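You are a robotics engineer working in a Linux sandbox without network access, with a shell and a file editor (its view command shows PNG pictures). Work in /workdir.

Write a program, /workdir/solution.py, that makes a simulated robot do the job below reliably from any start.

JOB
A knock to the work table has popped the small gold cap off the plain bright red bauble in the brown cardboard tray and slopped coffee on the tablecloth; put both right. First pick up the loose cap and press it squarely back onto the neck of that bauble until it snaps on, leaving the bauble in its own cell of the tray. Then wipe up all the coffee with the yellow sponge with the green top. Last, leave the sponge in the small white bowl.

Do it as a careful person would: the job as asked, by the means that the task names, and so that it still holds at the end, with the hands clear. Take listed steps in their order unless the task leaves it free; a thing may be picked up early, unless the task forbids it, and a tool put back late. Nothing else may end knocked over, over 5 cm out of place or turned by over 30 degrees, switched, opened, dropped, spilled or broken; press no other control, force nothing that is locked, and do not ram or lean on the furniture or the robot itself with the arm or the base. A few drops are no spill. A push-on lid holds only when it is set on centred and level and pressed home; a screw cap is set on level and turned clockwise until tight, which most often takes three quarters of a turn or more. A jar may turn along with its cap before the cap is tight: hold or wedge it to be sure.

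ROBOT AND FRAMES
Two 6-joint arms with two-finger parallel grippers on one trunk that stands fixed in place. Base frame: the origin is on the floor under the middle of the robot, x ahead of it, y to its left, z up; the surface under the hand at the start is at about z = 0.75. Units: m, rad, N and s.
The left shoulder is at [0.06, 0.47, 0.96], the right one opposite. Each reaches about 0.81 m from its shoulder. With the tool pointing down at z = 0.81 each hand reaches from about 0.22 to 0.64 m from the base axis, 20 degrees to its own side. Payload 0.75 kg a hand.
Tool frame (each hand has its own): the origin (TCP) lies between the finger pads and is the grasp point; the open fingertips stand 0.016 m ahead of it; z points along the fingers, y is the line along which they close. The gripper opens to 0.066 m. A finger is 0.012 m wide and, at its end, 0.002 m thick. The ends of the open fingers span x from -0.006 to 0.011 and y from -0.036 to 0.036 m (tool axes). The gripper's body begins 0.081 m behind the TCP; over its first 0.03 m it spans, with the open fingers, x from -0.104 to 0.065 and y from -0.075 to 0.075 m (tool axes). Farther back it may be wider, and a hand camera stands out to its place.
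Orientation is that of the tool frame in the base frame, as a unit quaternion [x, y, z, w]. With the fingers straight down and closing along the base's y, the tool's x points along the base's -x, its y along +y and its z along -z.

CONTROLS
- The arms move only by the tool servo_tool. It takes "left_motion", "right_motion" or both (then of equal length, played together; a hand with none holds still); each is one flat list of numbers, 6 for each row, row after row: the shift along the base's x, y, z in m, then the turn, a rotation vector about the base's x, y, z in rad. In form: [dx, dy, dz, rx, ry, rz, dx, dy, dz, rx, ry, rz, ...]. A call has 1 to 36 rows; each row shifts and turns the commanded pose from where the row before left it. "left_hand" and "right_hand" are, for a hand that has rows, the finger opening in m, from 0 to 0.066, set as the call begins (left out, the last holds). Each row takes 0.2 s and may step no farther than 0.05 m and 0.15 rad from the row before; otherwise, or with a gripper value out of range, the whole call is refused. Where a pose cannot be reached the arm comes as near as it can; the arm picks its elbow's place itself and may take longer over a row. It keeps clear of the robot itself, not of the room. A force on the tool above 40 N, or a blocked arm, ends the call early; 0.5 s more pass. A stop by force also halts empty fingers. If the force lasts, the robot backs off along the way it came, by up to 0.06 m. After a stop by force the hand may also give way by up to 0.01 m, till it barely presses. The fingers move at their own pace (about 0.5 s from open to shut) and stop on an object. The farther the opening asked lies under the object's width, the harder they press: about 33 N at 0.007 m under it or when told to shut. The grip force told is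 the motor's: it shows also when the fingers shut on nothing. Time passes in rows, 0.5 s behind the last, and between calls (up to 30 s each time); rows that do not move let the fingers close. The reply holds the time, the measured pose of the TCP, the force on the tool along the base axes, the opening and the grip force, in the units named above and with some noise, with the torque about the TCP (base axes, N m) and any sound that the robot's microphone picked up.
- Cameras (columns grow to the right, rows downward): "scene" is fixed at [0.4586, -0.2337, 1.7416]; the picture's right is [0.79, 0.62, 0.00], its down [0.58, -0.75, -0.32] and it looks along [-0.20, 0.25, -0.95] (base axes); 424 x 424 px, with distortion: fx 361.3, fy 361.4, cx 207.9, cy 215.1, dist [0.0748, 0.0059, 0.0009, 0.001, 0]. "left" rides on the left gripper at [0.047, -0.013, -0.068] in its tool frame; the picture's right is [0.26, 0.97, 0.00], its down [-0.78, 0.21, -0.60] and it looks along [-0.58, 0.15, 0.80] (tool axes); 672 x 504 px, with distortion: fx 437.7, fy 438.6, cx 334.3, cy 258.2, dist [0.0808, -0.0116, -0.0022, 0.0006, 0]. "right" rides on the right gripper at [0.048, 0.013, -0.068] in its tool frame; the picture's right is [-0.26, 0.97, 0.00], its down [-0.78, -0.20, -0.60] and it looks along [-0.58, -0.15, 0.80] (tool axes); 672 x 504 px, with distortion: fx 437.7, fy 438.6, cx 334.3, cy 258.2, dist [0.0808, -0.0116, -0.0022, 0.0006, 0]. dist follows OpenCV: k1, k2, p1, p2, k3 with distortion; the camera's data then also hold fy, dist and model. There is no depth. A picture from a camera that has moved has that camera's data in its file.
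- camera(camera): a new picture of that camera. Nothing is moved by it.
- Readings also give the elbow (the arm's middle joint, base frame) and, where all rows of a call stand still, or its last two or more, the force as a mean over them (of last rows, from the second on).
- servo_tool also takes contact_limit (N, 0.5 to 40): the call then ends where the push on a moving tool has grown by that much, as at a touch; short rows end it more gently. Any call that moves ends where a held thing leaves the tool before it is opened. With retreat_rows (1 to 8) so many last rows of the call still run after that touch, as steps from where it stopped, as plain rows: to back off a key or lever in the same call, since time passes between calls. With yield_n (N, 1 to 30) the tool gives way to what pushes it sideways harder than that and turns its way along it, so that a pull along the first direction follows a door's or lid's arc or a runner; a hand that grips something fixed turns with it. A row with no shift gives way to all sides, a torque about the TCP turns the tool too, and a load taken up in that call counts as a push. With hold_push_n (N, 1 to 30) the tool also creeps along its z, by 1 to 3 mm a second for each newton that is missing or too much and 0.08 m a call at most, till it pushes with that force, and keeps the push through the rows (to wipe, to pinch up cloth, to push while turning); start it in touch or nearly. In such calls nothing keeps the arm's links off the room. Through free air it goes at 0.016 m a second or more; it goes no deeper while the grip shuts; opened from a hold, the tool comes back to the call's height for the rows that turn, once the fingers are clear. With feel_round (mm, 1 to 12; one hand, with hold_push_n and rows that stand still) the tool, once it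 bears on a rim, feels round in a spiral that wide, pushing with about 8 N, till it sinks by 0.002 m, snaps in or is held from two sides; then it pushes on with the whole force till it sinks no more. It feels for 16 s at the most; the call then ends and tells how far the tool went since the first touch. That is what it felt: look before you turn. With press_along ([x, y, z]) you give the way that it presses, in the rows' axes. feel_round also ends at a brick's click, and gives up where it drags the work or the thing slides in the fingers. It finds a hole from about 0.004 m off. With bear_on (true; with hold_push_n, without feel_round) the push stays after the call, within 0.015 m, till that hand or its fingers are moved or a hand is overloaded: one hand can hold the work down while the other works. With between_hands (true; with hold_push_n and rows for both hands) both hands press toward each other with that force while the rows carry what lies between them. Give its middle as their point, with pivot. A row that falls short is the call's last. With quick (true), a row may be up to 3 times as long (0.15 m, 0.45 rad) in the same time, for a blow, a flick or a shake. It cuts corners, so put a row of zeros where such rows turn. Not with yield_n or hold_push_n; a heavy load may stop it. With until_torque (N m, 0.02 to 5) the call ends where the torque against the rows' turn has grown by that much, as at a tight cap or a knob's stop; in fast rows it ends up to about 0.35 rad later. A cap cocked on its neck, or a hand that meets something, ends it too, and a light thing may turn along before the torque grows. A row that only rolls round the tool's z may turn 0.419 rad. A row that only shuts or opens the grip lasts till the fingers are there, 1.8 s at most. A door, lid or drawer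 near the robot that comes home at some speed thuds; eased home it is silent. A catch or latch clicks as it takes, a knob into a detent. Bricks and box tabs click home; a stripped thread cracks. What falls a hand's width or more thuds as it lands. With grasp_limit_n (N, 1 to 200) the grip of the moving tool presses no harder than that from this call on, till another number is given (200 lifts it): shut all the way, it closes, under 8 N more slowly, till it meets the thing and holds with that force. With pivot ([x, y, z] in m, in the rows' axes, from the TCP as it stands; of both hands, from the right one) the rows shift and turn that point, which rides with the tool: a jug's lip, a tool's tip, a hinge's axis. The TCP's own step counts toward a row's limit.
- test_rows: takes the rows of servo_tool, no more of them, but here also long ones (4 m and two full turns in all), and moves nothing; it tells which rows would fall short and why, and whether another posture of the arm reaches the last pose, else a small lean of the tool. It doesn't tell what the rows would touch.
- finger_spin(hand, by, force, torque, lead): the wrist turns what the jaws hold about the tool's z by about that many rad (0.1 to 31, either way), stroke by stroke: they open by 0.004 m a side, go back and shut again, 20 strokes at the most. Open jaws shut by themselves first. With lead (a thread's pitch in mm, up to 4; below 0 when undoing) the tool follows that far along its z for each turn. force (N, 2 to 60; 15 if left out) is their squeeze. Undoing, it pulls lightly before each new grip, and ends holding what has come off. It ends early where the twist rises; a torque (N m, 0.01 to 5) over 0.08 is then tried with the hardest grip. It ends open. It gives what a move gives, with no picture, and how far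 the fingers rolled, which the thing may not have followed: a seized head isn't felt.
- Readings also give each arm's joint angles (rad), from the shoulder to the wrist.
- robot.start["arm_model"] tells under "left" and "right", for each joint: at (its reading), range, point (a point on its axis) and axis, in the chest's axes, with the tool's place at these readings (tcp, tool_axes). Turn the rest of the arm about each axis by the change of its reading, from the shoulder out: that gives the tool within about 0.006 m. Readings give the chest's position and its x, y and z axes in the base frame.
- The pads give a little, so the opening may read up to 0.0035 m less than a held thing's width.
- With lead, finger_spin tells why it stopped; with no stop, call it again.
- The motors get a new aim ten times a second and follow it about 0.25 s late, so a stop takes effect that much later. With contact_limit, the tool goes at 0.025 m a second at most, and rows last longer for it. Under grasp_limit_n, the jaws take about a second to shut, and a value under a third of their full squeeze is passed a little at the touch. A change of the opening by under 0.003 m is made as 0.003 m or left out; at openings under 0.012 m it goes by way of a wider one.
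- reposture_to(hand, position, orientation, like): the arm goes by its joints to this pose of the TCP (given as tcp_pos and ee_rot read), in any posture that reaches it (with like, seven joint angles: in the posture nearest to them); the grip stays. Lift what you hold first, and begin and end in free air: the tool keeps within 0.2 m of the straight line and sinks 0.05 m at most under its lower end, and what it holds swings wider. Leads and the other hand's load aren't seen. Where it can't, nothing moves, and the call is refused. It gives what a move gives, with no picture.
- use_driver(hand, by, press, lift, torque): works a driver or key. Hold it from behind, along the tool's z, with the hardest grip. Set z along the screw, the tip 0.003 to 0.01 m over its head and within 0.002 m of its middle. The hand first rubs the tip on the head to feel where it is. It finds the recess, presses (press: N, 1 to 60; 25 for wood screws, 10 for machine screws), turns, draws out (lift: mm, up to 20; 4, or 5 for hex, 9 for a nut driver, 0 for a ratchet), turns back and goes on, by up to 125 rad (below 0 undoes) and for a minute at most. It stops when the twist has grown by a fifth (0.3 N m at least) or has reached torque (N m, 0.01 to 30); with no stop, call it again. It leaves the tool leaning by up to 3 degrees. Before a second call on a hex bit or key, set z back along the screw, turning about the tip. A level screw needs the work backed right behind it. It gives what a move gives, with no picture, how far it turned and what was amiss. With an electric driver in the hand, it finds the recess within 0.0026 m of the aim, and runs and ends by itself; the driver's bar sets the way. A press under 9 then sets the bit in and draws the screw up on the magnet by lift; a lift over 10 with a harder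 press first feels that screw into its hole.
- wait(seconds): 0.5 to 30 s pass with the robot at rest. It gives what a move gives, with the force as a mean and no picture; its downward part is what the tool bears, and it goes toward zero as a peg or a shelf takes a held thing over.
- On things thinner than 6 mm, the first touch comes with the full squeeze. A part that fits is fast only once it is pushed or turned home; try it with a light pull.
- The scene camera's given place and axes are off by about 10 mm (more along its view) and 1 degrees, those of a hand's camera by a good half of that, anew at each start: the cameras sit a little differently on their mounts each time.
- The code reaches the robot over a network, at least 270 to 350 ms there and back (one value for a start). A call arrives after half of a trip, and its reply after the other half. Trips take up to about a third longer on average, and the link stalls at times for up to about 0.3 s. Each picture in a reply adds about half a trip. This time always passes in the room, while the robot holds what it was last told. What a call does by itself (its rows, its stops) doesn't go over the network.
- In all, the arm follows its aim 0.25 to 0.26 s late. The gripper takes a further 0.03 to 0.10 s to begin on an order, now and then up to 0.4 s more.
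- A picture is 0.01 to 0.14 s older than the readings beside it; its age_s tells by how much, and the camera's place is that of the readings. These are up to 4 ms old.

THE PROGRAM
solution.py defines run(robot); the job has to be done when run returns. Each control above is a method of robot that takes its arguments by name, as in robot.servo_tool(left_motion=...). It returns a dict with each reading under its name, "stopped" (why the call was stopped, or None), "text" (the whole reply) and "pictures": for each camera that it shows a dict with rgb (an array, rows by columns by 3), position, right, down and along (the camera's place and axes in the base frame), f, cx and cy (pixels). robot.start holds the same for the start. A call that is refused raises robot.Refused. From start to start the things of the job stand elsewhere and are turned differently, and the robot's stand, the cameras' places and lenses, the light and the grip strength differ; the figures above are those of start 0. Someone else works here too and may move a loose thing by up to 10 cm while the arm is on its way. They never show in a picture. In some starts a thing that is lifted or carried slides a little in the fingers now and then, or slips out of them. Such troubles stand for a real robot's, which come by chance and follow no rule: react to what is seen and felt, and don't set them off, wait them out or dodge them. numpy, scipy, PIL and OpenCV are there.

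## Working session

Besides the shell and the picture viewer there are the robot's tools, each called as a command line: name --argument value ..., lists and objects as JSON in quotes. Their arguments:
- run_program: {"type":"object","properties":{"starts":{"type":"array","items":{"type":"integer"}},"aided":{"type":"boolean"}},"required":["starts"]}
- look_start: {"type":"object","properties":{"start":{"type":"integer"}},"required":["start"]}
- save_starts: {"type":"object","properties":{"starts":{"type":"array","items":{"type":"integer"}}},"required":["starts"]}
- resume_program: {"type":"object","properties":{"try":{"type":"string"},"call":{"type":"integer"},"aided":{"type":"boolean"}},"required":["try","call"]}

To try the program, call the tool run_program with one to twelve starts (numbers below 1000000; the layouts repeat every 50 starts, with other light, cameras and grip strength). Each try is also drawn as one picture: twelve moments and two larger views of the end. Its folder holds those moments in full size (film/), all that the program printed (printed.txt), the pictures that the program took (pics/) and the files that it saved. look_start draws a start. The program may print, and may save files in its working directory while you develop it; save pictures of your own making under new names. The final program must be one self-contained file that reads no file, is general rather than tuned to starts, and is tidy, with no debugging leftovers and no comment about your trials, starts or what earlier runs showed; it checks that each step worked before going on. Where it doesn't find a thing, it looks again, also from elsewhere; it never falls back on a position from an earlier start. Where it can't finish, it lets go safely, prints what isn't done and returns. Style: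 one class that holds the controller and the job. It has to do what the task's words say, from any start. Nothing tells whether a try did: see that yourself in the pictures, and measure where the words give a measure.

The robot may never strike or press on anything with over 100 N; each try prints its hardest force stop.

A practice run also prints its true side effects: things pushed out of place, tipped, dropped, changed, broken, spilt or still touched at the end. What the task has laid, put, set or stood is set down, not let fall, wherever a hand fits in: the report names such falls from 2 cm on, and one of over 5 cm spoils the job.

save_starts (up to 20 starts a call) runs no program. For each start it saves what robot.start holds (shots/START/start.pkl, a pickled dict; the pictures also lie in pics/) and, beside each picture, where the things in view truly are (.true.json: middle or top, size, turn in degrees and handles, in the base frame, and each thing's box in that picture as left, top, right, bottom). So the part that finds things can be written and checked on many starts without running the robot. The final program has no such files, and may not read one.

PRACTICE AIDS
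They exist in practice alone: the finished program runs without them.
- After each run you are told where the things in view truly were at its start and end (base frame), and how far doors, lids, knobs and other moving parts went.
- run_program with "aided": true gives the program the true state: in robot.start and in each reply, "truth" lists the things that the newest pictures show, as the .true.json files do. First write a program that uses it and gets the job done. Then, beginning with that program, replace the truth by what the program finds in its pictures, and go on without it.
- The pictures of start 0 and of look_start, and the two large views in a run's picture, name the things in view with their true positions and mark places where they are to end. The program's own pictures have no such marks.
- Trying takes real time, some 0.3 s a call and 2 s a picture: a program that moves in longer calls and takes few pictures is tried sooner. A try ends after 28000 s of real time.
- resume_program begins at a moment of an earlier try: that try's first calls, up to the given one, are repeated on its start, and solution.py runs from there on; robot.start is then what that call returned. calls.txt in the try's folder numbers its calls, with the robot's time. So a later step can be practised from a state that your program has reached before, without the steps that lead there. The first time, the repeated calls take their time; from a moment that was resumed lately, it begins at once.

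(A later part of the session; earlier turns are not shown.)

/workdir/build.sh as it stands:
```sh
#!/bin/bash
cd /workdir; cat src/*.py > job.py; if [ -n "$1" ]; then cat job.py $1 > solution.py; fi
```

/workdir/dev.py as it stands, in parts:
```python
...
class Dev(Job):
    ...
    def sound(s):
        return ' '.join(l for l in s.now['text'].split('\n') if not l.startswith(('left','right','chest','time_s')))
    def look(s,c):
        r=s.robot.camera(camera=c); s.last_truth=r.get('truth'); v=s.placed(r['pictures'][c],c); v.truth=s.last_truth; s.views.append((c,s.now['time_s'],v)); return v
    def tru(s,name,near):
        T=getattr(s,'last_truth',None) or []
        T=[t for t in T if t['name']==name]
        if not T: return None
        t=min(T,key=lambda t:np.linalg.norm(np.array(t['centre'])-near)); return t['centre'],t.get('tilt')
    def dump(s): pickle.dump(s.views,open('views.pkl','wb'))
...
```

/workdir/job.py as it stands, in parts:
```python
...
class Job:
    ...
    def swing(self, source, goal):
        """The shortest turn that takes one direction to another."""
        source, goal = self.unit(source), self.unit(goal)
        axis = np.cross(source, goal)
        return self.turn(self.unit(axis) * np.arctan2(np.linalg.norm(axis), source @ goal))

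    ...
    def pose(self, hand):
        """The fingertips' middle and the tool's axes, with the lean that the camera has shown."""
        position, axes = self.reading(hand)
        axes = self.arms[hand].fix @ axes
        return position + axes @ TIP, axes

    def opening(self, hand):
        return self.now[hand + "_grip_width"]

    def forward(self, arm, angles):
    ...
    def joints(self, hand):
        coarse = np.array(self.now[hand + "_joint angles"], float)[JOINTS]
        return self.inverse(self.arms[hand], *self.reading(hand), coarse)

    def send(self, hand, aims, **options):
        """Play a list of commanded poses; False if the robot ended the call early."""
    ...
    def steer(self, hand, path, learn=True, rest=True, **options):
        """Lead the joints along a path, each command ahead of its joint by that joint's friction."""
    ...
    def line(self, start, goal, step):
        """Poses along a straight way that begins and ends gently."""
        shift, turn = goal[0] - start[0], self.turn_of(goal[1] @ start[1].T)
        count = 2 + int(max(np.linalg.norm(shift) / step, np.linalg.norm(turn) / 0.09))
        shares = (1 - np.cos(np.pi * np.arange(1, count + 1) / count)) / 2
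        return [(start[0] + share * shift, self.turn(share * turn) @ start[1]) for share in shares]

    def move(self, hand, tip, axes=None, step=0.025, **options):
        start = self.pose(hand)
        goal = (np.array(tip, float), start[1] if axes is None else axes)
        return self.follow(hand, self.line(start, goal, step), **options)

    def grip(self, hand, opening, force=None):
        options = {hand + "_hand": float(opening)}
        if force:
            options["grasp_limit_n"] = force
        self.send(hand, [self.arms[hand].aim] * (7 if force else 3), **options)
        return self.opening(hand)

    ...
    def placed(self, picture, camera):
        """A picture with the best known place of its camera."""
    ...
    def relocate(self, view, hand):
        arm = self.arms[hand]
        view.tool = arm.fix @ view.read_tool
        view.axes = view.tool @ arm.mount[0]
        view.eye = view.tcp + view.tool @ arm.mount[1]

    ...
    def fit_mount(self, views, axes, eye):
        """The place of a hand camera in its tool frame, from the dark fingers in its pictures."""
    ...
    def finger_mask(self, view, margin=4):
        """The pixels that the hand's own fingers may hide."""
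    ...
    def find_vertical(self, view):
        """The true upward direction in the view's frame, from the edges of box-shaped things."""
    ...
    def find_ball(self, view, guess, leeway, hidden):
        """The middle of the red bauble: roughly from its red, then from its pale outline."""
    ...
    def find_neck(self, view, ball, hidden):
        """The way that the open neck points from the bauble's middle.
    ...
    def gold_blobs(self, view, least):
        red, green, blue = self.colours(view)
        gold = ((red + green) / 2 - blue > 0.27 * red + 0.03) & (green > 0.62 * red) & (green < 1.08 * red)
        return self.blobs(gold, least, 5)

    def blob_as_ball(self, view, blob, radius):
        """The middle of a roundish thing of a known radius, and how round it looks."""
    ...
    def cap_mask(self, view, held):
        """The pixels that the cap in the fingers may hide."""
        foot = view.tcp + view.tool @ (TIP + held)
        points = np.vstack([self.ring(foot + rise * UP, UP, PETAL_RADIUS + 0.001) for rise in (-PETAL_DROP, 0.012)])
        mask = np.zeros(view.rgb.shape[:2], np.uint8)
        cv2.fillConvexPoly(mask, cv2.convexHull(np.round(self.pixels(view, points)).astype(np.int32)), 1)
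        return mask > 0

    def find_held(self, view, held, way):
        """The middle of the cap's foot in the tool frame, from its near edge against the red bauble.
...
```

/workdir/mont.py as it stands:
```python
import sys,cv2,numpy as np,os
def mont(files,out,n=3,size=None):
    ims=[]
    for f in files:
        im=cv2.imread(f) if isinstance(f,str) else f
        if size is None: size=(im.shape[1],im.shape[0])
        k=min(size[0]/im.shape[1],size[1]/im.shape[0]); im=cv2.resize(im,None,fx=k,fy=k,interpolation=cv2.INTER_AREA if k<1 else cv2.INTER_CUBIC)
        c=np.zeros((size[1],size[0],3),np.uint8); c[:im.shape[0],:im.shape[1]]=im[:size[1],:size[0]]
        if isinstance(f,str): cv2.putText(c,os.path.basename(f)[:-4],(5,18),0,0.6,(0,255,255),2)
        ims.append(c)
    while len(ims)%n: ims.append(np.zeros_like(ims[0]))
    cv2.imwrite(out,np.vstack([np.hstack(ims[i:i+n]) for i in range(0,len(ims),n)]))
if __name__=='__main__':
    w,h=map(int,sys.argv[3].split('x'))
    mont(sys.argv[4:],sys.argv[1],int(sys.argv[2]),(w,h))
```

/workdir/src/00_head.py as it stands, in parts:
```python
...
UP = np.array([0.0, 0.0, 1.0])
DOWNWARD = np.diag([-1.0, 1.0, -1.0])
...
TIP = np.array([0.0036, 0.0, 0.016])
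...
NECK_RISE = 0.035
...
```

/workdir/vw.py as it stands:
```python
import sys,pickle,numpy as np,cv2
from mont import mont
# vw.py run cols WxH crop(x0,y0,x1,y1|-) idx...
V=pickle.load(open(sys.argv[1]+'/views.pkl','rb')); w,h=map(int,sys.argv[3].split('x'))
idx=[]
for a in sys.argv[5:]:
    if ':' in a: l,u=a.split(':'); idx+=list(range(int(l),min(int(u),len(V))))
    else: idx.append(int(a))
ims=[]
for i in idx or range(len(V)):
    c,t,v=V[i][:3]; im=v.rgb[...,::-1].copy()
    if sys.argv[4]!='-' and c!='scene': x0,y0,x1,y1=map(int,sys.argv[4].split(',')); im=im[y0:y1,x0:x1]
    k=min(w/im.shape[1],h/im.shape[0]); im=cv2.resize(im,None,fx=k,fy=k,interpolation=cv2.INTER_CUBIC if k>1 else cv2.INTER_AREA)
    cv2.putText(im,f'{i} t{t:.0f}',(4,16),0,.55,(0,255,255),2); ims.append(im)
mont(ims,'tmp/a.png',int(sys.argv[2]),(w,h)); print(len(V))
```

View /workdir/tmp/a.png

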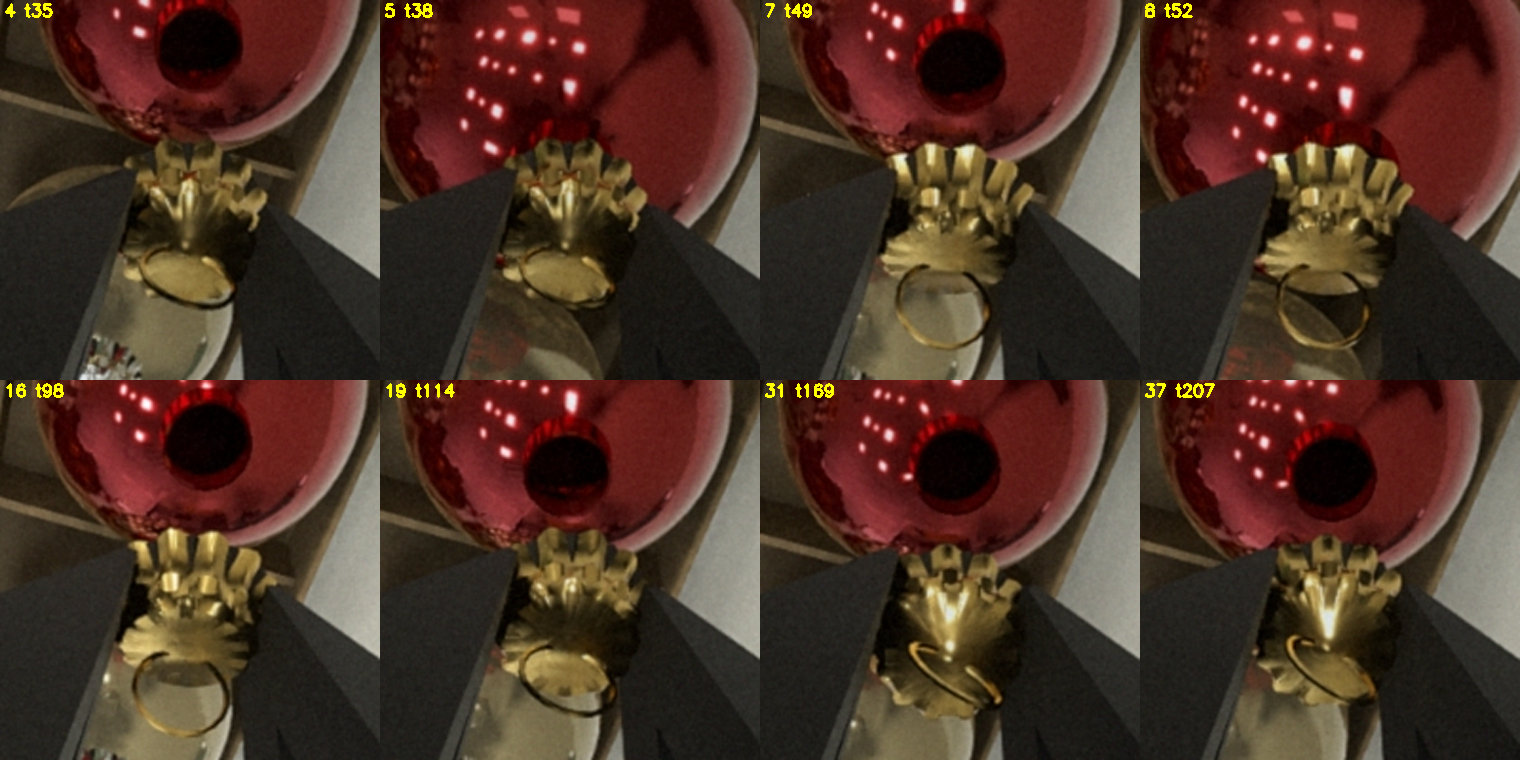

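```bash
cd /workdir && python3 - <<'E'
import pickle,glob,re,numpy as np
np.set_printoptions(linewidth=250,suppress=True,precision=1,floatmode='fixed',sign=' ')
for f in sorted(glob.glob('runs/017_*/log.pkl')):
    L=pickle.load(open(f,'rb'))
    print(f)
    for name,S in (('rim',[d for d in L if d['sink']>-.0012]),('in',[d for d in L if d['sink']<-.003])):
        if S: print(name,len(S),'roll med',np.median([d['roll'] for d in S],0)*1e3,'rollz',np.array([d['roll'][2] for d in S])*1e3,'dq mrad',np.mean([d['dq'] for d in S],0)*1e3,np.std([d['dq'] for d in S],0)*1e3)
    print('ballz',np.array([d['ball'][2] for d in L])*1e3)
E
```

```text
runs/017_start0/log.pkl
rim 9 roll med [-0.4  0.2 -0.5] rollz [-0.4 -0.7 -0.6 -0.5 -0.5 -0.7  0.1 -0.4 -0.5] dq mrad [ -0.6 -12.4  -1.9  -0.8  -1.0  -1.1] [ 1.0  2.2  2.9  1.8  2.6  2.8]
in 4 roll med [-0.4 -0.1 -0.1] rollz [-0.0 -0.2 -0.5  1.3] dq mrad [-0.1 -5.9 -0.0  0.6 -1.1 -1.0] [ 0.9  1.7  2.2  1.7  1.9  2.7]
ballz [-0.2 -0.2 -0.4 -0.5 -0.6 -0.5 -0.5 -0.3 -0.6 -0.6 -0.4 -0.9 -0.9]
runs/017_start1/log.pkl
rim 3 roll med [-0.2  0.4 -0.9] rollz [-0.9 -1.1 -0.7] dq mrad [  0.8 -16.1   0.7  -3.2  -1.7   6.5] [ 0.6  4.0  1.3  1.6  1.9  3.7]
in 8 roll med [-0.7  0.6 -0.6] rollz [-0.8 -0.5 -0.9 -0.8 -0.6 -0.5 -0.2 -0.6] dq mrad [ 0.3 -6.6  0.2 -0.4 -2.4  0.0] [ 1.6  2.2  1.4  1.5  2.6  5.8]
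ballz [-0.5 -0.6 -0.7 -0.4 -0.4 -0.8 -0.4 -0.7 -0.6 -0.5 -0.6 -0.7 -0.6 -0.6 -0.6 -0.4]
runs/017_start3/log.pkl
rim 4 roll med [-0.1  0.6 -0.6] rollz [-0.5 -0.7 -0.7 -0.6] dq mrad [ -0.5 -12.2  -1.8  -1.5  -1.8  -0.7] [ 1.5  2.2  1.6  1.6  1.2  1.5]
in 1 roll med [-5.8  2.2 -0.4] rollz [-0.4] dq mrad [-0.3 -1.9 -1.9  1.7 -0.6 -1.6] [ 0.0  0.0  0.0  0.0  0.0  0.0]
ballz [-0.4 -0.2 -0.3 -0.5 -0.6]
runs/017_start4/log.pkl
rim 5 roll med [-0.0  0.4 -0.4] rollz [-0.5 -0.2 -0.6 -0.3 -0.4] dq mrad [ -0.3 -13.7  -0.8  -2.3  -1.8   0.1] [ 1.2  1.5  1.0  0.9  3.3  3.0]
in 6 roll med [-0.4  0.2 -0.4] rollz [-1.0 -0.5 -0.2 -0.3 -0.1 -0.5] dq mrad [-0.2 -6.3  1.0  0.9 -2.3 -0.8] [ 0.4  1.0  1.6  3.5  2.7  2.9]
ballz [-0.4 -0.4 -0.9 -0.8 -0.7 -0.6 -0.8 -0.5 -0.9 -0.8 -0.8]
```

```bash
cd /workdir && cat > devcap.py <<'E'
STIFF=np.array([120,200,260,40,37,40.])
def point(J,h,off,q):
    arm=J.arms[h]; p,R,Jm=J.forward(arm,q); o=arm.fix@R@(TIP+off)
    return p+o, Jm[:3]+np.cross(Jm[3:].T,o).T
def dip(J,h,off,z,shares=(.25,.5,.75,1),**k):
    q=J.joints(h); f,Jm=point(J,h,off,q); d=np.zeros(6); d[1]=(z-f[2])/Jm[2,1]
    J.steer(h,[q+d*s for s in shares],learn=False,**k); return point(J,h,off,J.joints(h))[0]
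def pick(J,robot,force=25,zt=.003):
    h='left'; arm=J.arms[h]; O=np.zeros(3)
    red=np.array(robot.start['truth'][0]['centre'])-[0,0,.002]; cap=red+[-.084,-.258,-.034]
    J.verbose=False
    J.move('right',[.25,-.5,1.03],DOWNWARD)
    v0=J.placed(robot.start['pictures'][h],h)
    J.move(h,cap+[-.01,0,.13],DOWNWARD); v=J.look(h)
    arm.mount=J.fit_mount([v0,v],*arm.given_mount)[:2]; J.relocate(v,h)
    r=J.find_vertical(v); arm.fix=J.swing(r.up,UP)@arm.fix; J.relocate(v,h)
    def findcap(v):
        c=min((J.blob_as_ball(v,b,.008) for b in J.gold_blobs(v,200)),key=lambda c:np.linalg.norm(c[0]-cap))[0]
        d=c-v.eye; p=v.eye+d*(cap[2]+.004-v.eye[2])/d[2]; return p-[0,0,.004]
    cap=findcap(v)
    J.move(h,cap+[0,0,.04],DOWNWARD,left_hand=.04); v2=J.look(h)
    m=J.fit_mount([v0,v,v2],*arm.given_mount); arm.mount=m[:2]; J.relocate(v2,h); cap=findcap(v2)
    J.move(h,cap+[0,0,.025],DOWNWARD)
    J.move(h,cap+[0,0,.008],DOWNWARD)
    f=dip(J,h,O,cap[2]-.006,rest=False); print('table %.1f'%(f[2]*1e3),'F',J.now['left_force']); cap[2]=f[2]
    dip(J,h,O,cap[2]+.006); J.move(h,cap+[0,0,.010],DOWNWARD); cap=findcap(J.look(h))
    for k in range(6):
        J.move(h,cap+[0,0,zt],DOWNWARD)
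        if np.linalg.norm(J.pose(h)[0]-cap-[0,0,zt])<.0012: break
    w=J.grip(h,0,force)
    p,R=J.pose(h); held=R.T@(cap-p); held[1]=0; print('grip',w,J.now['left_grip_force'],'held',held*1e3)
    J.move(h,cap+[0,0,.12],DOWNWARD)
    J.move(h,red+[0,0,.09],DOWNWARD)
    return red,held
E
cat > devtouch.py <<'E'
def run(robot):
    J=Dev(robot); h='left'; arm=J.arms[h]; log=[]
    try:
        red,held=pick(J,robot,force=200); X=np.array([1.,0,0]); b=None; held[2]-=.001
        def see(lee=0):
            v=J.look(h); hid=J.finger_mask(v)|J.cap_mask(v,held)
            g=b.centre if b else red
            return v,(J.find_ball(v,g,lee,hid) or J.find_ball(v,g,.01,hid) or b),hid
        v,b,hid=see(.02); r=J.find_vertical(v); arm.fix=J.swing(r.up,UP)@arm.fix; J.relocate(v,h)
        axis=UP; ball0=b.centre
        foot=lambda q: point(J,h,held,q)
        def tr(): return J.tru('bauble cap',red+[0,0,.04]),J.tru('plain bauble',red)
        for k in range(12):
            J.move(h,b.centre+axis*NECK_RISE+[.006,0,.040]-DOWNWARD@held,DOWNWARD)
            v,b,hid=see(0 if k else .01); n=J.find_neck(v,b.centre,hid); t0=tr()
            if n is None: print('no neck',k); continue
            axis=n.axis
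            J.move(h,b.centre+axis*NECK_RISE+[.001,-.0007,.004 if k else .005]-DOWNWARD@held,DOWNWARD)
            v,b,hid=see(); nh=J.find_held(v,held,X); held=held if nh is None else nh
            aim=mouth=b.centre+axis*NECK_RISE
            for i in range(8):
                q=J.joints(h); f,Jm=foot(q); land=f+Jm[:,1]*(aim[2]-f[2])/Jm[2,1]
                A=Jm[:2,[0,4]]-np.outer(Jm[:2,1],Jm[2,[0,4]])/Jm[2,1]
                d=np.zeros(6); d[[0,4]]=np.linalg.solve(A,(aim-land)[:2]); size=d*np.linalg.norm(Jm,axis=0)
                gap=f[2]-aim[2]
                if np.abs(size).max()>.003 or not .0015<gap<.008: J.move(h,aim-Jm[:,1]/-Jm[2,1]*.004-DOWNWARD@held,DOWNWARD); continue
                d[np.abs(size)<.0003]=0
                if not d.any(): break
                J.steer(h,[q+d/2,q+d])
            f,Jm=foot(J.joints(h)); land=f+Jm[:,1]*(aim[2]-f[2])/Jm[2,1]
            f=dip(J,h,held,aim[2]-.006,rest=False); f,Jm=foot(J.joints(h)); at=f+Jm[:,1]*(aim[2]-f[2])/Jm[2,1]; sink=(f-mouth)[2]
            print(k,i,'plan',(land-mouth)[:2]*1e3,'at',(at-mouth)[:2]*1e3,'sink %.1f'%(sink*1e3),'ax',np.degrees(axis[:2]),'h %.1f'%(held[0]*1e3),t0[0][1],t0[1][1],J.sound())
            if sink<-.0025: break
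            dip(J,h,held,aim[2]+.005,(.5,1))
        else: return
        for F in (6,10,14,18,22,26):
            q=J.joints(h); f,Jm=foot(q); u=q+arm.lag[:,0]-F*Jm[2]/STIFF; u[1]+=arm.lag[1,1]
            ok=J.send(h,J.line(arm.aim,J.forward(arm,u)[:2],1.)); snd=J.sound()
            print('F',F,(foot(J.joints(h))[0]-mouth)*1e3,np.array(J.now['left_force']),'w',J.opening(h),snd)
            if not ok or 'lick' in snd or 'snap' in snd: break
        J.look(h); print(tr())
        q=J.joints(h); J.send(h,J.line(arm.aim,J.forward(arm,q+arm.lag[:,0])[:2],1.))
        J.grip(h,.03); p,R=J.pose(h); J.move(h,p+[0,0,.05],R); J.look(h); print(tr())
    finally: J.dump()
E
cat devbase.py devcap.py devtouch.py > dev.py; ./build.sh dev.py
```

```text
(no output)
```

run_program --starts '[0,1,2,3]' --aided true

```text
start 0: the program ran to its end; ended at 146 s after 80 calls; force stops 0; side effects: sponge was laid on the spill, not wiped over it; picture: runs/018_start0/film.png
truly, at the start (base frame, m): plain bauble middle [0.424, 0.328, 0.786], turned -90.0 degrees; sponge middle [0.34, -0.234, 0.766]; weighing bowl middle [0.496, -0.226, 0.774], turned 166.0 degrees; bauble cap middle [0.424, 0.184, 0.823], turned -90.0 degrees; bauble cap middle [0.424, 0.256, 0.823], turned -90.0 degrees; bauble cap middle [0.424, 0.112, 0.823], turned -90.0 degrees; bauble cap middle [0.496, 0.184, 0.823], turned -90.0 degrees; plain bauble middle [0.424, 0.184, 0.786], turned -90.0 degrees; bauble cap middle [0.496, 0.256, 0.823], turned -90.0 degrees; plain bauble middle [0.424, 0.256, 0.786], turned -90.0 degrees; plain bauble middle [0.424, 0.112, 0.786], turned -90.0 degrees; bauble cap middle [0.496, 0.328, 0.823], turned -90.0 degrees; plain bauble middle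 [0.496, 0.184, 0.786], turned -90.0 degrees; plain bauble middle [0.496, 0.256, 0.786], turned -90.0 degrees; bauble tray middle [0.46, 0.22, 0.764], turned -90.0 degrees; kitchen scale tare button middle [0.589, -0.105, 0.769], slid to -0.0 (shut 0.0, open 0.002)
truly, at the end (base frame, m): plain bauble middle [0.419, 0.33, 0.786], turned -87.0 degrees; sponge middle [0.34, -0.234, 0.766]; weighing bowl middle [0.496, -0.226, 0.774], turned 166.0 degrees; bauble cap middle [0.424, 0.331, 0.823], turned -89.0 degrees; bauble cap middle [0.495, 0.328, 0.823], turned -90.0 degrees; bauble cap middle [0.424, 0.256, 0.823], turned -90.0 degrees; bauble cap middle [0.496, 0.256, 0.823], turned -90.0 degrees; plain bauble middle [0.495, 0.328, 0.786], turned -90.0 degrees; plain bauble middle [0.424, 0.256, 0.786], turned -90.0 degrees; plain bauble middle [0.496, 0.256, 0.786], turned -90.0 degrees; bauble cap middle [0.424, 0.184, 0.823], turned -90.0 degrees; bauble tray middle [0.46, 0.22, 0.764], turned -90.0 degrees; bauble cap middle [0.496, 0.184, 0.823], turned -90.0 degrees; plain bauble middle [0.424, 0.184, 0.786], turned -90.0 degrees; plain bauble middle [0.496, 0.184, 0.786], turned -90.0 degrees; clear acrylic blank middle [0.595, 0.285, 0.751], turned -90.0 degrees
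truly, parts that move: kitchen scale tare button slides from 0 (shut) to 2 (open) mm: -0 at the start, -0 to -0 on the way, -0 at the end; turntable switch slides from 0 (shut) to 14 (open) mm: 0 at the start, 0 to 0 on the way, 0 at the end
table 751.3 F [-1.7, 3.0, 11.6]
grip 0.0146 33.0 held [1.5 0.  3.6]
0 7 plan [-0.2  0.9] at [0.5 0.9] sink 0.0 ax [ 0.4 -0. ] h 0.9 1 0 
1 3 plan [-0.2 -0.2] at [0.4 0.4] sink -0.9 ax [0.1 0.2] h 1.0 2 1 
2 7 plan [-0.3 -0.2] at [0.2 0. ] sink -0.4 ax [ 7.4 -0.7] h 1.3 9 7 
3 0 plan [-0.1 -0. ] at [1.1 0.3] sink -0.5 ax [ 7.1 -0.2] h 1.3 9 7 
4 4 plan [0.1 0.2] at [0.9 0.6] sink -3.1 ax [7.1 0.9] h 1.3 10 7 
F 6 [-0.4  0.9 -4.2] [-1.1  0.4 11.7] w 0.0146 
F 10 [-0.3  1.2 -5. ] [-1.   0.9 14.2] w 0.0146 heard: snap
(([0.425, 0.331, 0.822], 11), ([0.42, 0.33, 0.786], 8))
(([0.424, 0.331, 0.823], 8), ([0.419, 0.33, 0.786], 8))

start 1: the program ran to its end; ended at 62 s after 34 calls; force stops 0; side effects: sponge was laid on the spill, not wiped over it; picture: runs/018_start1/film.png
truly, at the start (base frame, m): plain bauble middle [0.324, 0.278, 0.786], turned -90.0 degrees; sponge middle [0.263, -0.196, 0.766]; weighing bowl middle [0.414, -0.275, 0.774], turned -97.0 degrees; bauble cap middle [0.324, 0.134, 0.823], turned -90.0 degrees; bauble cap middle [0.324, 0.062, 0.823], turned -90.0 degrees; bauble cap middle [0.396, 0.134, 0.823], turned -90.0 degrees; bauble cap middle [0.324, 0.206, 0.823], turned -90.0 degrees; bauble cap middle [0.396, 0.206, 0.823], turned -90.0 degrees; plain bauble middle [0.324, 0.134, 0.786], turned -90.0 degrees; plain bauble middle [0.324, 0.062, 0.786], turned -90.0 degrees; plain bauble middle [0.396, 0.134, 0.786], turned -90.0 degrees; plain bauble middle [0.324, 0.206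, 0.786], turned -90.0 degrees; plain bauble middle [0.396, 0.206, 0.786], turned -90.0 degrees; bauble cap middle [0.396, 0.278, 0.823], turned -90.0 degrees; bauble tray middle [0.36, 0.17, 0.764], turned -90.0 degrees; turntable switch middle [0.478, 0.107, 0.767], slid to 0.0 (shut 0.0, open 0.014)
truly, at the end (base frame, m): plain bauble middle [0.332, 0.28, 0.786], turned -91.0 degrees; sponge middle [0.263, -0.196, 0.766]; weighing bowl middle [0.414, -0.275, 0.774], turned -97.0 degrees; bauble cap middle [0.339, 0.28, 0.824], turned -111.0 degrees; bauble cap middle [0.396, 0.278, 0.823], turned -90.0 degrees; bauble cap middle [0.324, 0.206, 0.823], turned -90.0 degrees; bauble cap middle [0.396, 0.206, 0.823], turned -90.0 degrees; plain bauble middle [0.396, 0.278, 0.786], turned -90.0 degrees; plain bauble middle [0.324, 0.206, 0.786], turned -90.0 degrees; plain bauble middle [0.396, 0.206, 0.786], turned -90.0 degrees; bauble cap middle [0.324, 0.134, 0.823], turned -90.0 degrees; bauble tray middle [0.36, 0.17, 0.764], turned -90.0 degrees; bauble cap middle [0.396, 0.134, 0.823], turned -90.0 degrees; plain bauble middle [0.324, 0.134, 0.786], turned -90.0 degrees; plain bauble middle [0.396, 0.134, 0.786], turned -90.0 degrees; clear acrylic blank middle [0.495, 0.235, 0.751], turned -90.0 degrees
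truly, parts that move: turntable switch slides from 0 (shut) to 14 (open) mm: 0 at the start, 0 to 0 on the way, 0 at the end
table 749.0 F [-1.1, 6.2, 8.1]
grip 0.0147 26.8 held [-0.1  0.   4.1]
0 2 plan [-0.3 -0.1] at [ 0.6 -0.5] sink -3.6 ax [-0.3 -0.5] h -1.2 1 0 
F 6 [-0.3 -0.5 -3.7] [ 1.9 -1.7 11.1] w 0.0145 
F 10 [ 0.5 -1.3 -4.3] [ 0.2  0.8 15.5] w 0.0145 
F 14 [ 0.6 -1.1 -5.7] [ 0.8 -0.5 17.4] w 0.015 
F 18 [-0.9  0.1 -9.6] [ 3.  -3.9 18.5] w 0.0147 
F 22 [ -1.4   0.1 -10.5] [ 0.3 -1.8 26.6] w 0.0147 
F 26 [ -1.5   0.4 -10.8] [ 3.4 -2.  33. ] w 0.0147 
(([0.324, 0.278, 0.824], 20), ([0.324, 0.278, 0.786], 5))
(([0.339, 0.28, 0.824], 10), ([0.332, 0.28, 0.786], 10))

start 2: the program ran to its end; ended at 58 s after 31 calls; force stops 0; side effects: sponge was laid on the spill, not wiped over it; picture: runs/018_start2/film.png
truly, at the start (base frame, m): plain bauble middle [0.424, 0.228, 0.786], turned -90.0 degrees; sponge middle [0.343, -0.307, 0.766]; weighing bowl middle [0.51, -0.3, 0.774], turned -90.0 degrees; bauble cap middle [0.424, 0.084, 0.823], turned -90.0 degrees; bauble cap middle [0.424, 0.156, 0.823], turned -90.0 degrees; bauble cap middle [0.424, 0.012, 0.823], turned -90.0 degrees; plain bauble middle [0.424, 0.084, 0.786], turned -90.0 degrees; plain bauble middle [0.424, 0.156, 0.786], turned -90.0 degrees; bauble cap middle [0.496, 0.084, 0.823], turned -90.0 degrees; bauble cap middle [0.496, 0.156, 0.823], turned -90.0 degrees; plain bauble middle [0.424, 0.012, 0.786], turned -90.0 degrees; bauble cap middle [0.496, 0.228, 0.823], turned -90.0 degrees; plain bauble middle [0.496, 0.084, 0.786], turned -90.0 degrees; plain bauble middle [0.496, 0.156, 0.786], turned -90.0 degrees; bauble tray middle [0.46, 0.12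, 0.764], turned -90.0 degrees; bauble cap middle [0.34, -0.03, 0.759], turned -90.0 degrees
truly, at the end (base frame, m): plain bauble middle [0.422, 0.226, 0.786], turned -86.0 degrees; sponge middle [0.343, -0.307, 0.766]; weighing bowl middle [0.51, -0.3, 0.774], turned -90.0 degrees; bauble cap middle [0.423, 0.223, 0.823], turned -79.0 degrees; bauble cap middle [0.496, 0.228, 0.823], turned -90.0 degrees; bauble cap middle [0.424, 0.156, 0.823], turned -90.0 degrees; plain bauble middle [0.496, 0.228, 0.786], turned -90.0 degrees; bauble cap middle [0.496, 0.156, 0.823], turned -90.0 degrees; plain bauble middle [0.424, 0.156, 0.786], turned -90.0 degrees; plain bauble middle [0.496, 0.156, 0.786], turned -90.0 degrees; bauble cap middle [0.424, 0.084, 0.823], turned -90.0 degrees; bauble tray middle [0.46, 0.12, 0.764], turned -90.0 degrees; bauble cap middle [0.496, 0.084, 0.823], turned -90.0 degrees; plain bauble middle [0.424, 0.084, 0.786], turned -90.0 degrees; plain bauble middle [0.496, 0.084, 0.786], turned -90.0 degrees; clear acrylic blank middle [0.595, 0.185, 0.751], turned -90.0 degrees
truly, parts that move: turntable switch slides from 0 (shut) to 14 (open) mm: 0 at the start, 0 to 0 on the way, 0 at the end
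table 750.1 F [-9.1, 17.2, 9.0]
grip 0.0147 29.1 held [-0.3  0.   2.1]
0 2 plan [-0.1  0.2] at [0.  0.1] sink -3.2 ax [-1.2 -0.2] h -1.1 2 0 
F 6 [-0.5  0.5 -3.7] [ 6.4 -4.5 13.9] w 0.0146 
F 10 [-0.5  0.4 -4.9] [ 6.3 -4.9 16.3] w 0.0147 
F 14 [-0.6  1.  -7.7] [ 6.2 -4.4 18.7] w 0.0148 heard: snap
(([0.425, 0.228, 0.823], 3), ([0.423, 0.229, 0.786], 3))
(([0.423, 0.223, 0.823], 5), ([0.422, 0.226, 0.786], 5))

start 3: the program ran to its end; ended at 68 s after 36 calls; force stops 0; side effects: sponge was laid on the spill, not wiped over it; picture: runs/018_start3/film.png
truly, at the start (base frame, m): plain bauble middle [0.374, 0.278, 0.786], turned -90.0 degrees; sponge middle [0.33, -0.394, 0.766]; weighing bowl middle [0.463, -0.268, 0.774], turned -166.0 degrees; bauble cap middle [0.374, 0.062, 0.823], turned -90.0 degrees; bauble cap middle [0.374, 0.134, 0.823], turned -90.0 degrees; bauble cap middle [0.374, 0.206, 0.823], turned -90.0 degrees; plain bauble middle [0.374, 0.062, 0.786], turned -90.0 degrees; plain bauble middle [0.374, 0.134, 0.786], turned -90.0 degrees; bauble cap middle [0.446, 0.134, 0.823], turned -90.0 degrees; bauble cap middle [0.29, 0.02, 0.759], turned -90.0 degrees; plain bauble middle [0.374, 0.206, 0.786], turned -90.0 degrees; bauble cap middle [0.446, 0.206, 0.823], turned -90.0 degrees; plain bauble middle [0.446, 0.134, 0.786], turned -90.0 degrees; bauble tray middle [0.41, 0.17, 0.764], turned -90.0 degrees; plain bauble middle [0.446, 0.206, 0.786], turned -90.0 degrees; bauble cap middle [0.446, 0.278, 0.823], turned -90.0 degrees
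truly, at the end (base frame, m): plain bauble middle [0.372, 0.279, 0.786], turned -93.0 degrees; sponge middle [0.33, -0.394, 0.766]; weighing bowl middle [0.463, -0.268, 0.774], turned -166.0 degrees; bauble cap middle [0.373, 0.279, 0.823], turned -93.0 degrees; bauble cap middle [0.446, 0.278, 0.823], turned -90.0 degrees; bauble cap middle [0.374, 0.206, 0.823], turned -90.0 degrees; bauble cap middle [0.446, 0.206, 0.823], turned -90.0 degrees; plain bauble middle [0.446, 0.278, 0.786], turned -90.0 degrees; plain bauble middle [0.374, 0.206, 0.786], turned -90.0 degrees; plain bauble middle [0.446, 0.206, 0.786], turned -90.0 degrees; bauble cap middle [0.374, 0.134, 0.823], turned -90.0 degrees; bauble tray middle [0.41, 0.17, 0.764], turned -90.0 degrees; bauble cap middle [0.446, 0.134, 0.823], turned -90.0 degrees; plain bauble middle [0.374, 0.134, 0.786], turned -90.0 degrees; plain bauble middle [0.446, 0.134, 0.786], turned -90.0 degrees; clear acrylic blank middle [0.545, 0.235, 0.751], turned -90.0 degrees
truly, parts that move: turntable switch slides from 0 (shut) to 14 (open) mm: 0 at the start, 0 to 0 on the way, 0 at the end
table 751.0 F [2.9, -2.3, 13.3]
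grip 0.0147 28.8 held [-1.3  0.   3.9]
0 7 plan [0.  0.6] at [0.2 0.7] sink -4.1 ax [ 0.2 -0.2] h -1.4 1 0 
F 6 [-1.4  1.8 -4.5] [ 1.  -0.8 11. ] w 0.0147 
F 10 [-1.2  1.7 -5.2] [ 1.7 -0.9 15.3] w 0.0147 heard: snap
(([0.374, 0.279, 0.823], 5), ([0.372, 0.279, 0.786], 2))
(([0.373, 0.279, 0.823], 2), ([0.372, 0.279, 0.786], 2))
```

```bash
cd /workdir
python3 - <<'E'
s=open('devcap.py').read()
a=s.index('def pick'); b=s.index('    for k in range(6)')
t=s[a:b].replace('def pick(J,robot,force=25,zt=.003):','def run(robot):\n    J=Dev(robot)')
t+='''    def at(z,**k):
        for i in range(4):
            J.move(h,cap+[0,0,z],DOWNWARD,**k)
            if np.linalg.norm(J.pose(h)[0]-cap-[0,0,z])<.001: break
        print('at',(J.pose(h)[0]-cap)*1e3)
    def tr(): J.look(h); print([(t['centre'],t['yaw'],t['tilt']) for t in J.last_truth if t['name']=='bauble cap' and t['centre'][2]<.8])
    at(.026); J.grip(h,0); at(.026)
    f=dip(J,h,O,cap[2]+.013,rest=False); print('closed dip to 13:',(f-cap)*1e3); tr()
    if f[2]-cap[2]<.0145: f=dip(J,h,O,cap[2]+.005,rest=False); print('closed dip to 5:',(f-cap)*1e3); tr()
    dip(J,h,O,cap[2]+.028); J.grip(h,.03); cap=findcap(J.look(h)); at(.020); at(.0135); print('w',J.grip(h,0,4),J.now['left_grip_force']); tr()
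    f=dip(J,h,O,cap[2]+.004,rest=False); print('dip to 4:',(f-cap)*1e3,J.opening(h)); tr()
    print('w',J.grip(h,0,200)); tr(); J.move(h,cap+[0,0,.05],DOWNWARD); tr(); J.dump()
'''
open('devprobe.py','w').write(t)
E
cat devbase.py devcap.py devprobe.py > dev.py; ./build.sh dev.py
```

```text
(no output)
```

run_program --starts '[3]' --aided true

```text
start 3: the program ran to its end; ended at 74 s after 40 calls; force stops 0; side effects: plain bauble/cap is still touched; sponge was laid on the spill, not wiped over it; picture: runs/019_start3/film.png
truly, at the start (base frame, m): plain bauble middle [0.374, 0.278, 0.786], turned -90.0 degrees; sponge middle [0.33, -0.394, 0.766]; weighing bowl middle [0.463, -0.268, 0.774], turned -166.0 degrees; bauble cap middle [0.374, 0.062, 0.823], turned -90.0 degrees; bauble cap middle [0.374, 0.134, 0.823], turned -90.0 degrees; bauble cap middle [0.374, 0.206, 0.823], turned -90.0 degrees; plain bauble middle [0.374, 0.062, 0.786], turned -90.0 degrees; plain bauble middle [0.374, 0.134, 0.786], turned -90.0 degrees; bauble cap middle [0.446, 0.134, 0.823], turned -90.0 degrees; bauble cap middle [0.29, 0.02, 0.759], turned -90.0 degrees; plain bauble middle [0.374, 0.206, 0.786], turned -90.0 degrees; bauble cap middle [0.446, 0.206, 0.823], turned -90.0 degrees; plain bauble middle [0.446, 0.134, 0.786], turned -90.0 degrees; bauble tray middle [0.41, 0.17, 0.764], turned -90.0 degrees; plain bauble middle [0.446, 0.206, 0.786], turned -90.0 degrees; bauble cap middle [0.446, 0.278, 0.823], turned -90.0 degrees
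truly, at the end (base frame, m): plain bauble middle [0.374, 0.278, 0.786], turned -90.0 degrees; sponge middle [0.33, -0.394, 0.766]; weighing bowl middle [0.463, -0.268, 0.774], turned -166.0 degrees; bauble cap middle [0.292, 0.02, 0.795], turned -89.0 degrees; plain bauble middle [0.374, 0.062, 0.786], turned -90.0 degrees; bauble cap middle [0.374, 0.134, 0.823], turned -90.0 degrees; plain bauble middle [0.374, 0.134, 0.786], turned -90.0 degrees; bauble cap middle [0.446, 0.134, 0.823], turned -90.0 degrees; plain bauble middle [0.446, 0.134, 0.786], turned -90.0 degrees; bauble tray middle [0.41, 0.17, 0.764], turned -90.0 degrees; bauble cap middle [0.374, 0.206, 0.823], turned -90.0 degrees; plain bauble middle [0.374, 0.206, 0.786], turned -90.0 degrees; bauble cap middle [0.446, 0.206, 0.823], turned -90.0 degrees; plain bauble middle [0.446, 0.206, 0.786], turned -90.0 degrees; turntable switch middle [0.528, 0.107, 0.767], slid to 0.0 (shut 0.0, open 0.014); bauble cap middle [0.446, 0.278, 0.823], turned -90.0 degrees
truly, parts that move: turntable switch slides from 0 (shut) to 14 (open) mm: 0 at the start, 0 to 0 on the way, 0 at the end
table 751.1 F [-1.1, 4.4, 11.6]
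at [-1.1  1.9 24.3]
at [-0.7  0.4 25.1]
closed dip to 13: [-1.6  3.4 17.1]
[([0.29, 0.02, 0.759], -90.0, 0)]
at [-0.9 -0.8 19.5]
at [-0.3  0.7 13.4]
w 0.0096 9.7
[([0.29, 0.019, 0.76], -90.0, 2)]
dip to 4: [-0.6 -1.2 12.7] 0.0099
[([0.29, 0.019, 0.759], -89.0, 0)]
w 0.009
[([0.29, 0.019, 0.759], -89.0, 0)]
[([0.292, 0.02, 0.795], -89.0, 7)]
```

```bash
cd /workdir && python3 vw.py runs/019_start3 4 380x380 220,70,460,310 2:10
```

```text
9
```

View /workdir/tmp/a.png

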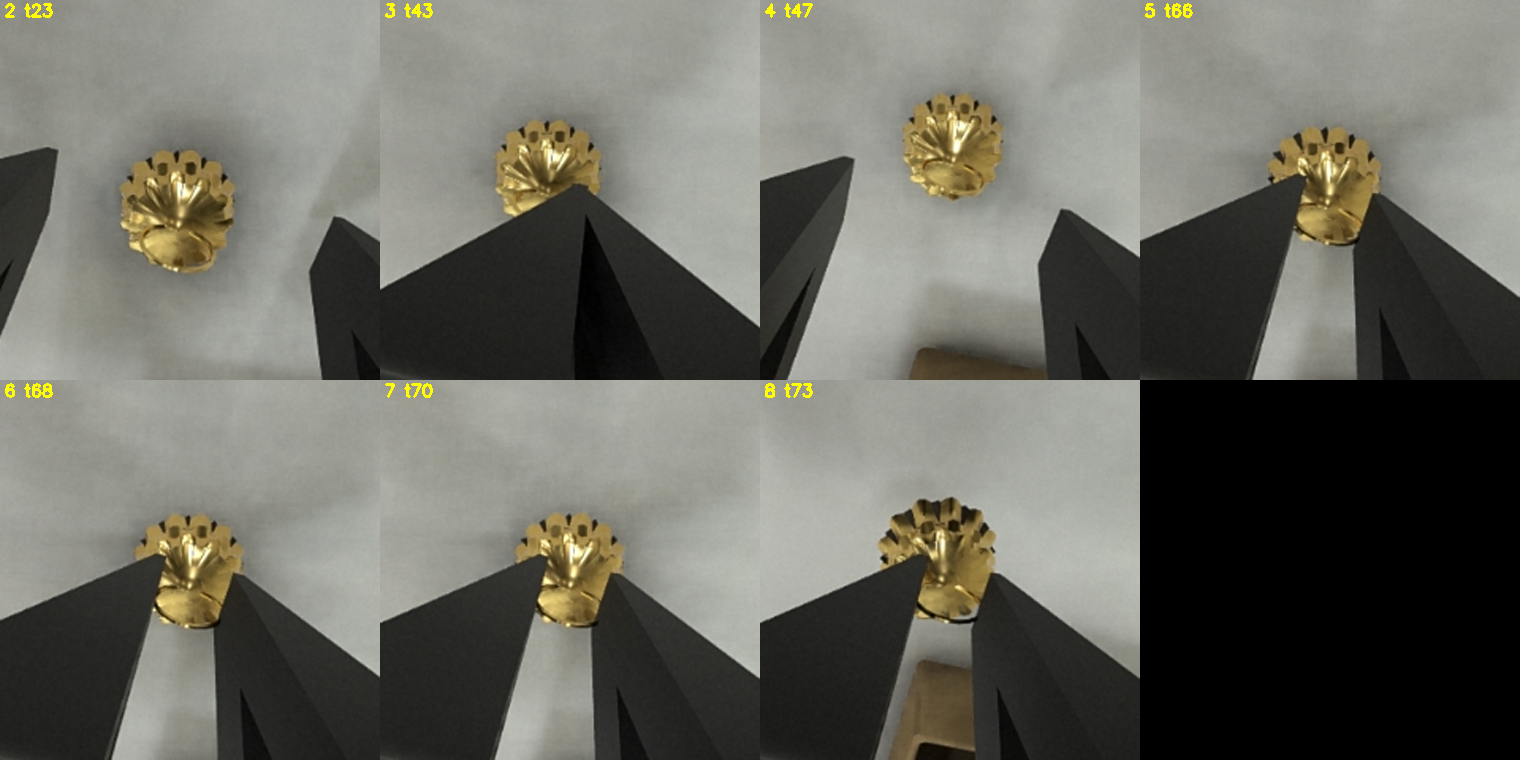

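```bash
cd /workdir
python3 - <<'E'
s=open('devtouch.py').read()
a=s.index('        for F in (6,10'); b=s.index('    finally')
s=s[:a]+'''        def press(F):
            q=J.joints(h); f,Jm=foot(q); u=q+arm.lag[:,0]-F*Jm[2]/STIFF; u[1]+=arm.lag[1,1]
            ok=J.send(h,J.line(arm.aim,J.forward(arm,u)[:2],1.)); snd=J.sound()
            print('F',F,(foot(J.joints(h))[0]-mouth)*1e3,np.array(J.now['left_force']),'w',J.opening(h),snd)
            return 'snap' in snd
        def relax(): J.send(h,J.line(arm.aim,J.forward(arm,J.joints(h)+arm.lag[:,0])[:2],1.))
        done=press(6)
        J.look(h); print(tr())
        if not done:
            relax(); f=foot(J.joints(h))[0]; R=J.pose(h)[1]; J.grip(h,.026); J.look(h); print('open',tr())
            for i in range(5):
                J.move(h,f+[0,0,.0135],R)
                if np.linalg.norm(J.pose(h)[0]-f-[0,0,.0135])<.0012: break
            print('at',(J.pose(h)[0]-f)*1e3,'w',J.grip(h,0,10)); J.look(h); print(tr()); held=np.zeros(3)
            for F in (6,12,18,24,30):
                if press(F): break
            J.look(h); print(tr())
        relax(); J.grip(h,.03); p,R=J.pose(h); J.move(h,p+[0,0,.05],R); J.look(h); print(tr())
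'''+s[b:]
open('devtouch.py','w').write(s)
E
cat devbase.py devcap.py devtouch.py > dev.py; ./build.sh dev.py
```

```text
(no output)
```

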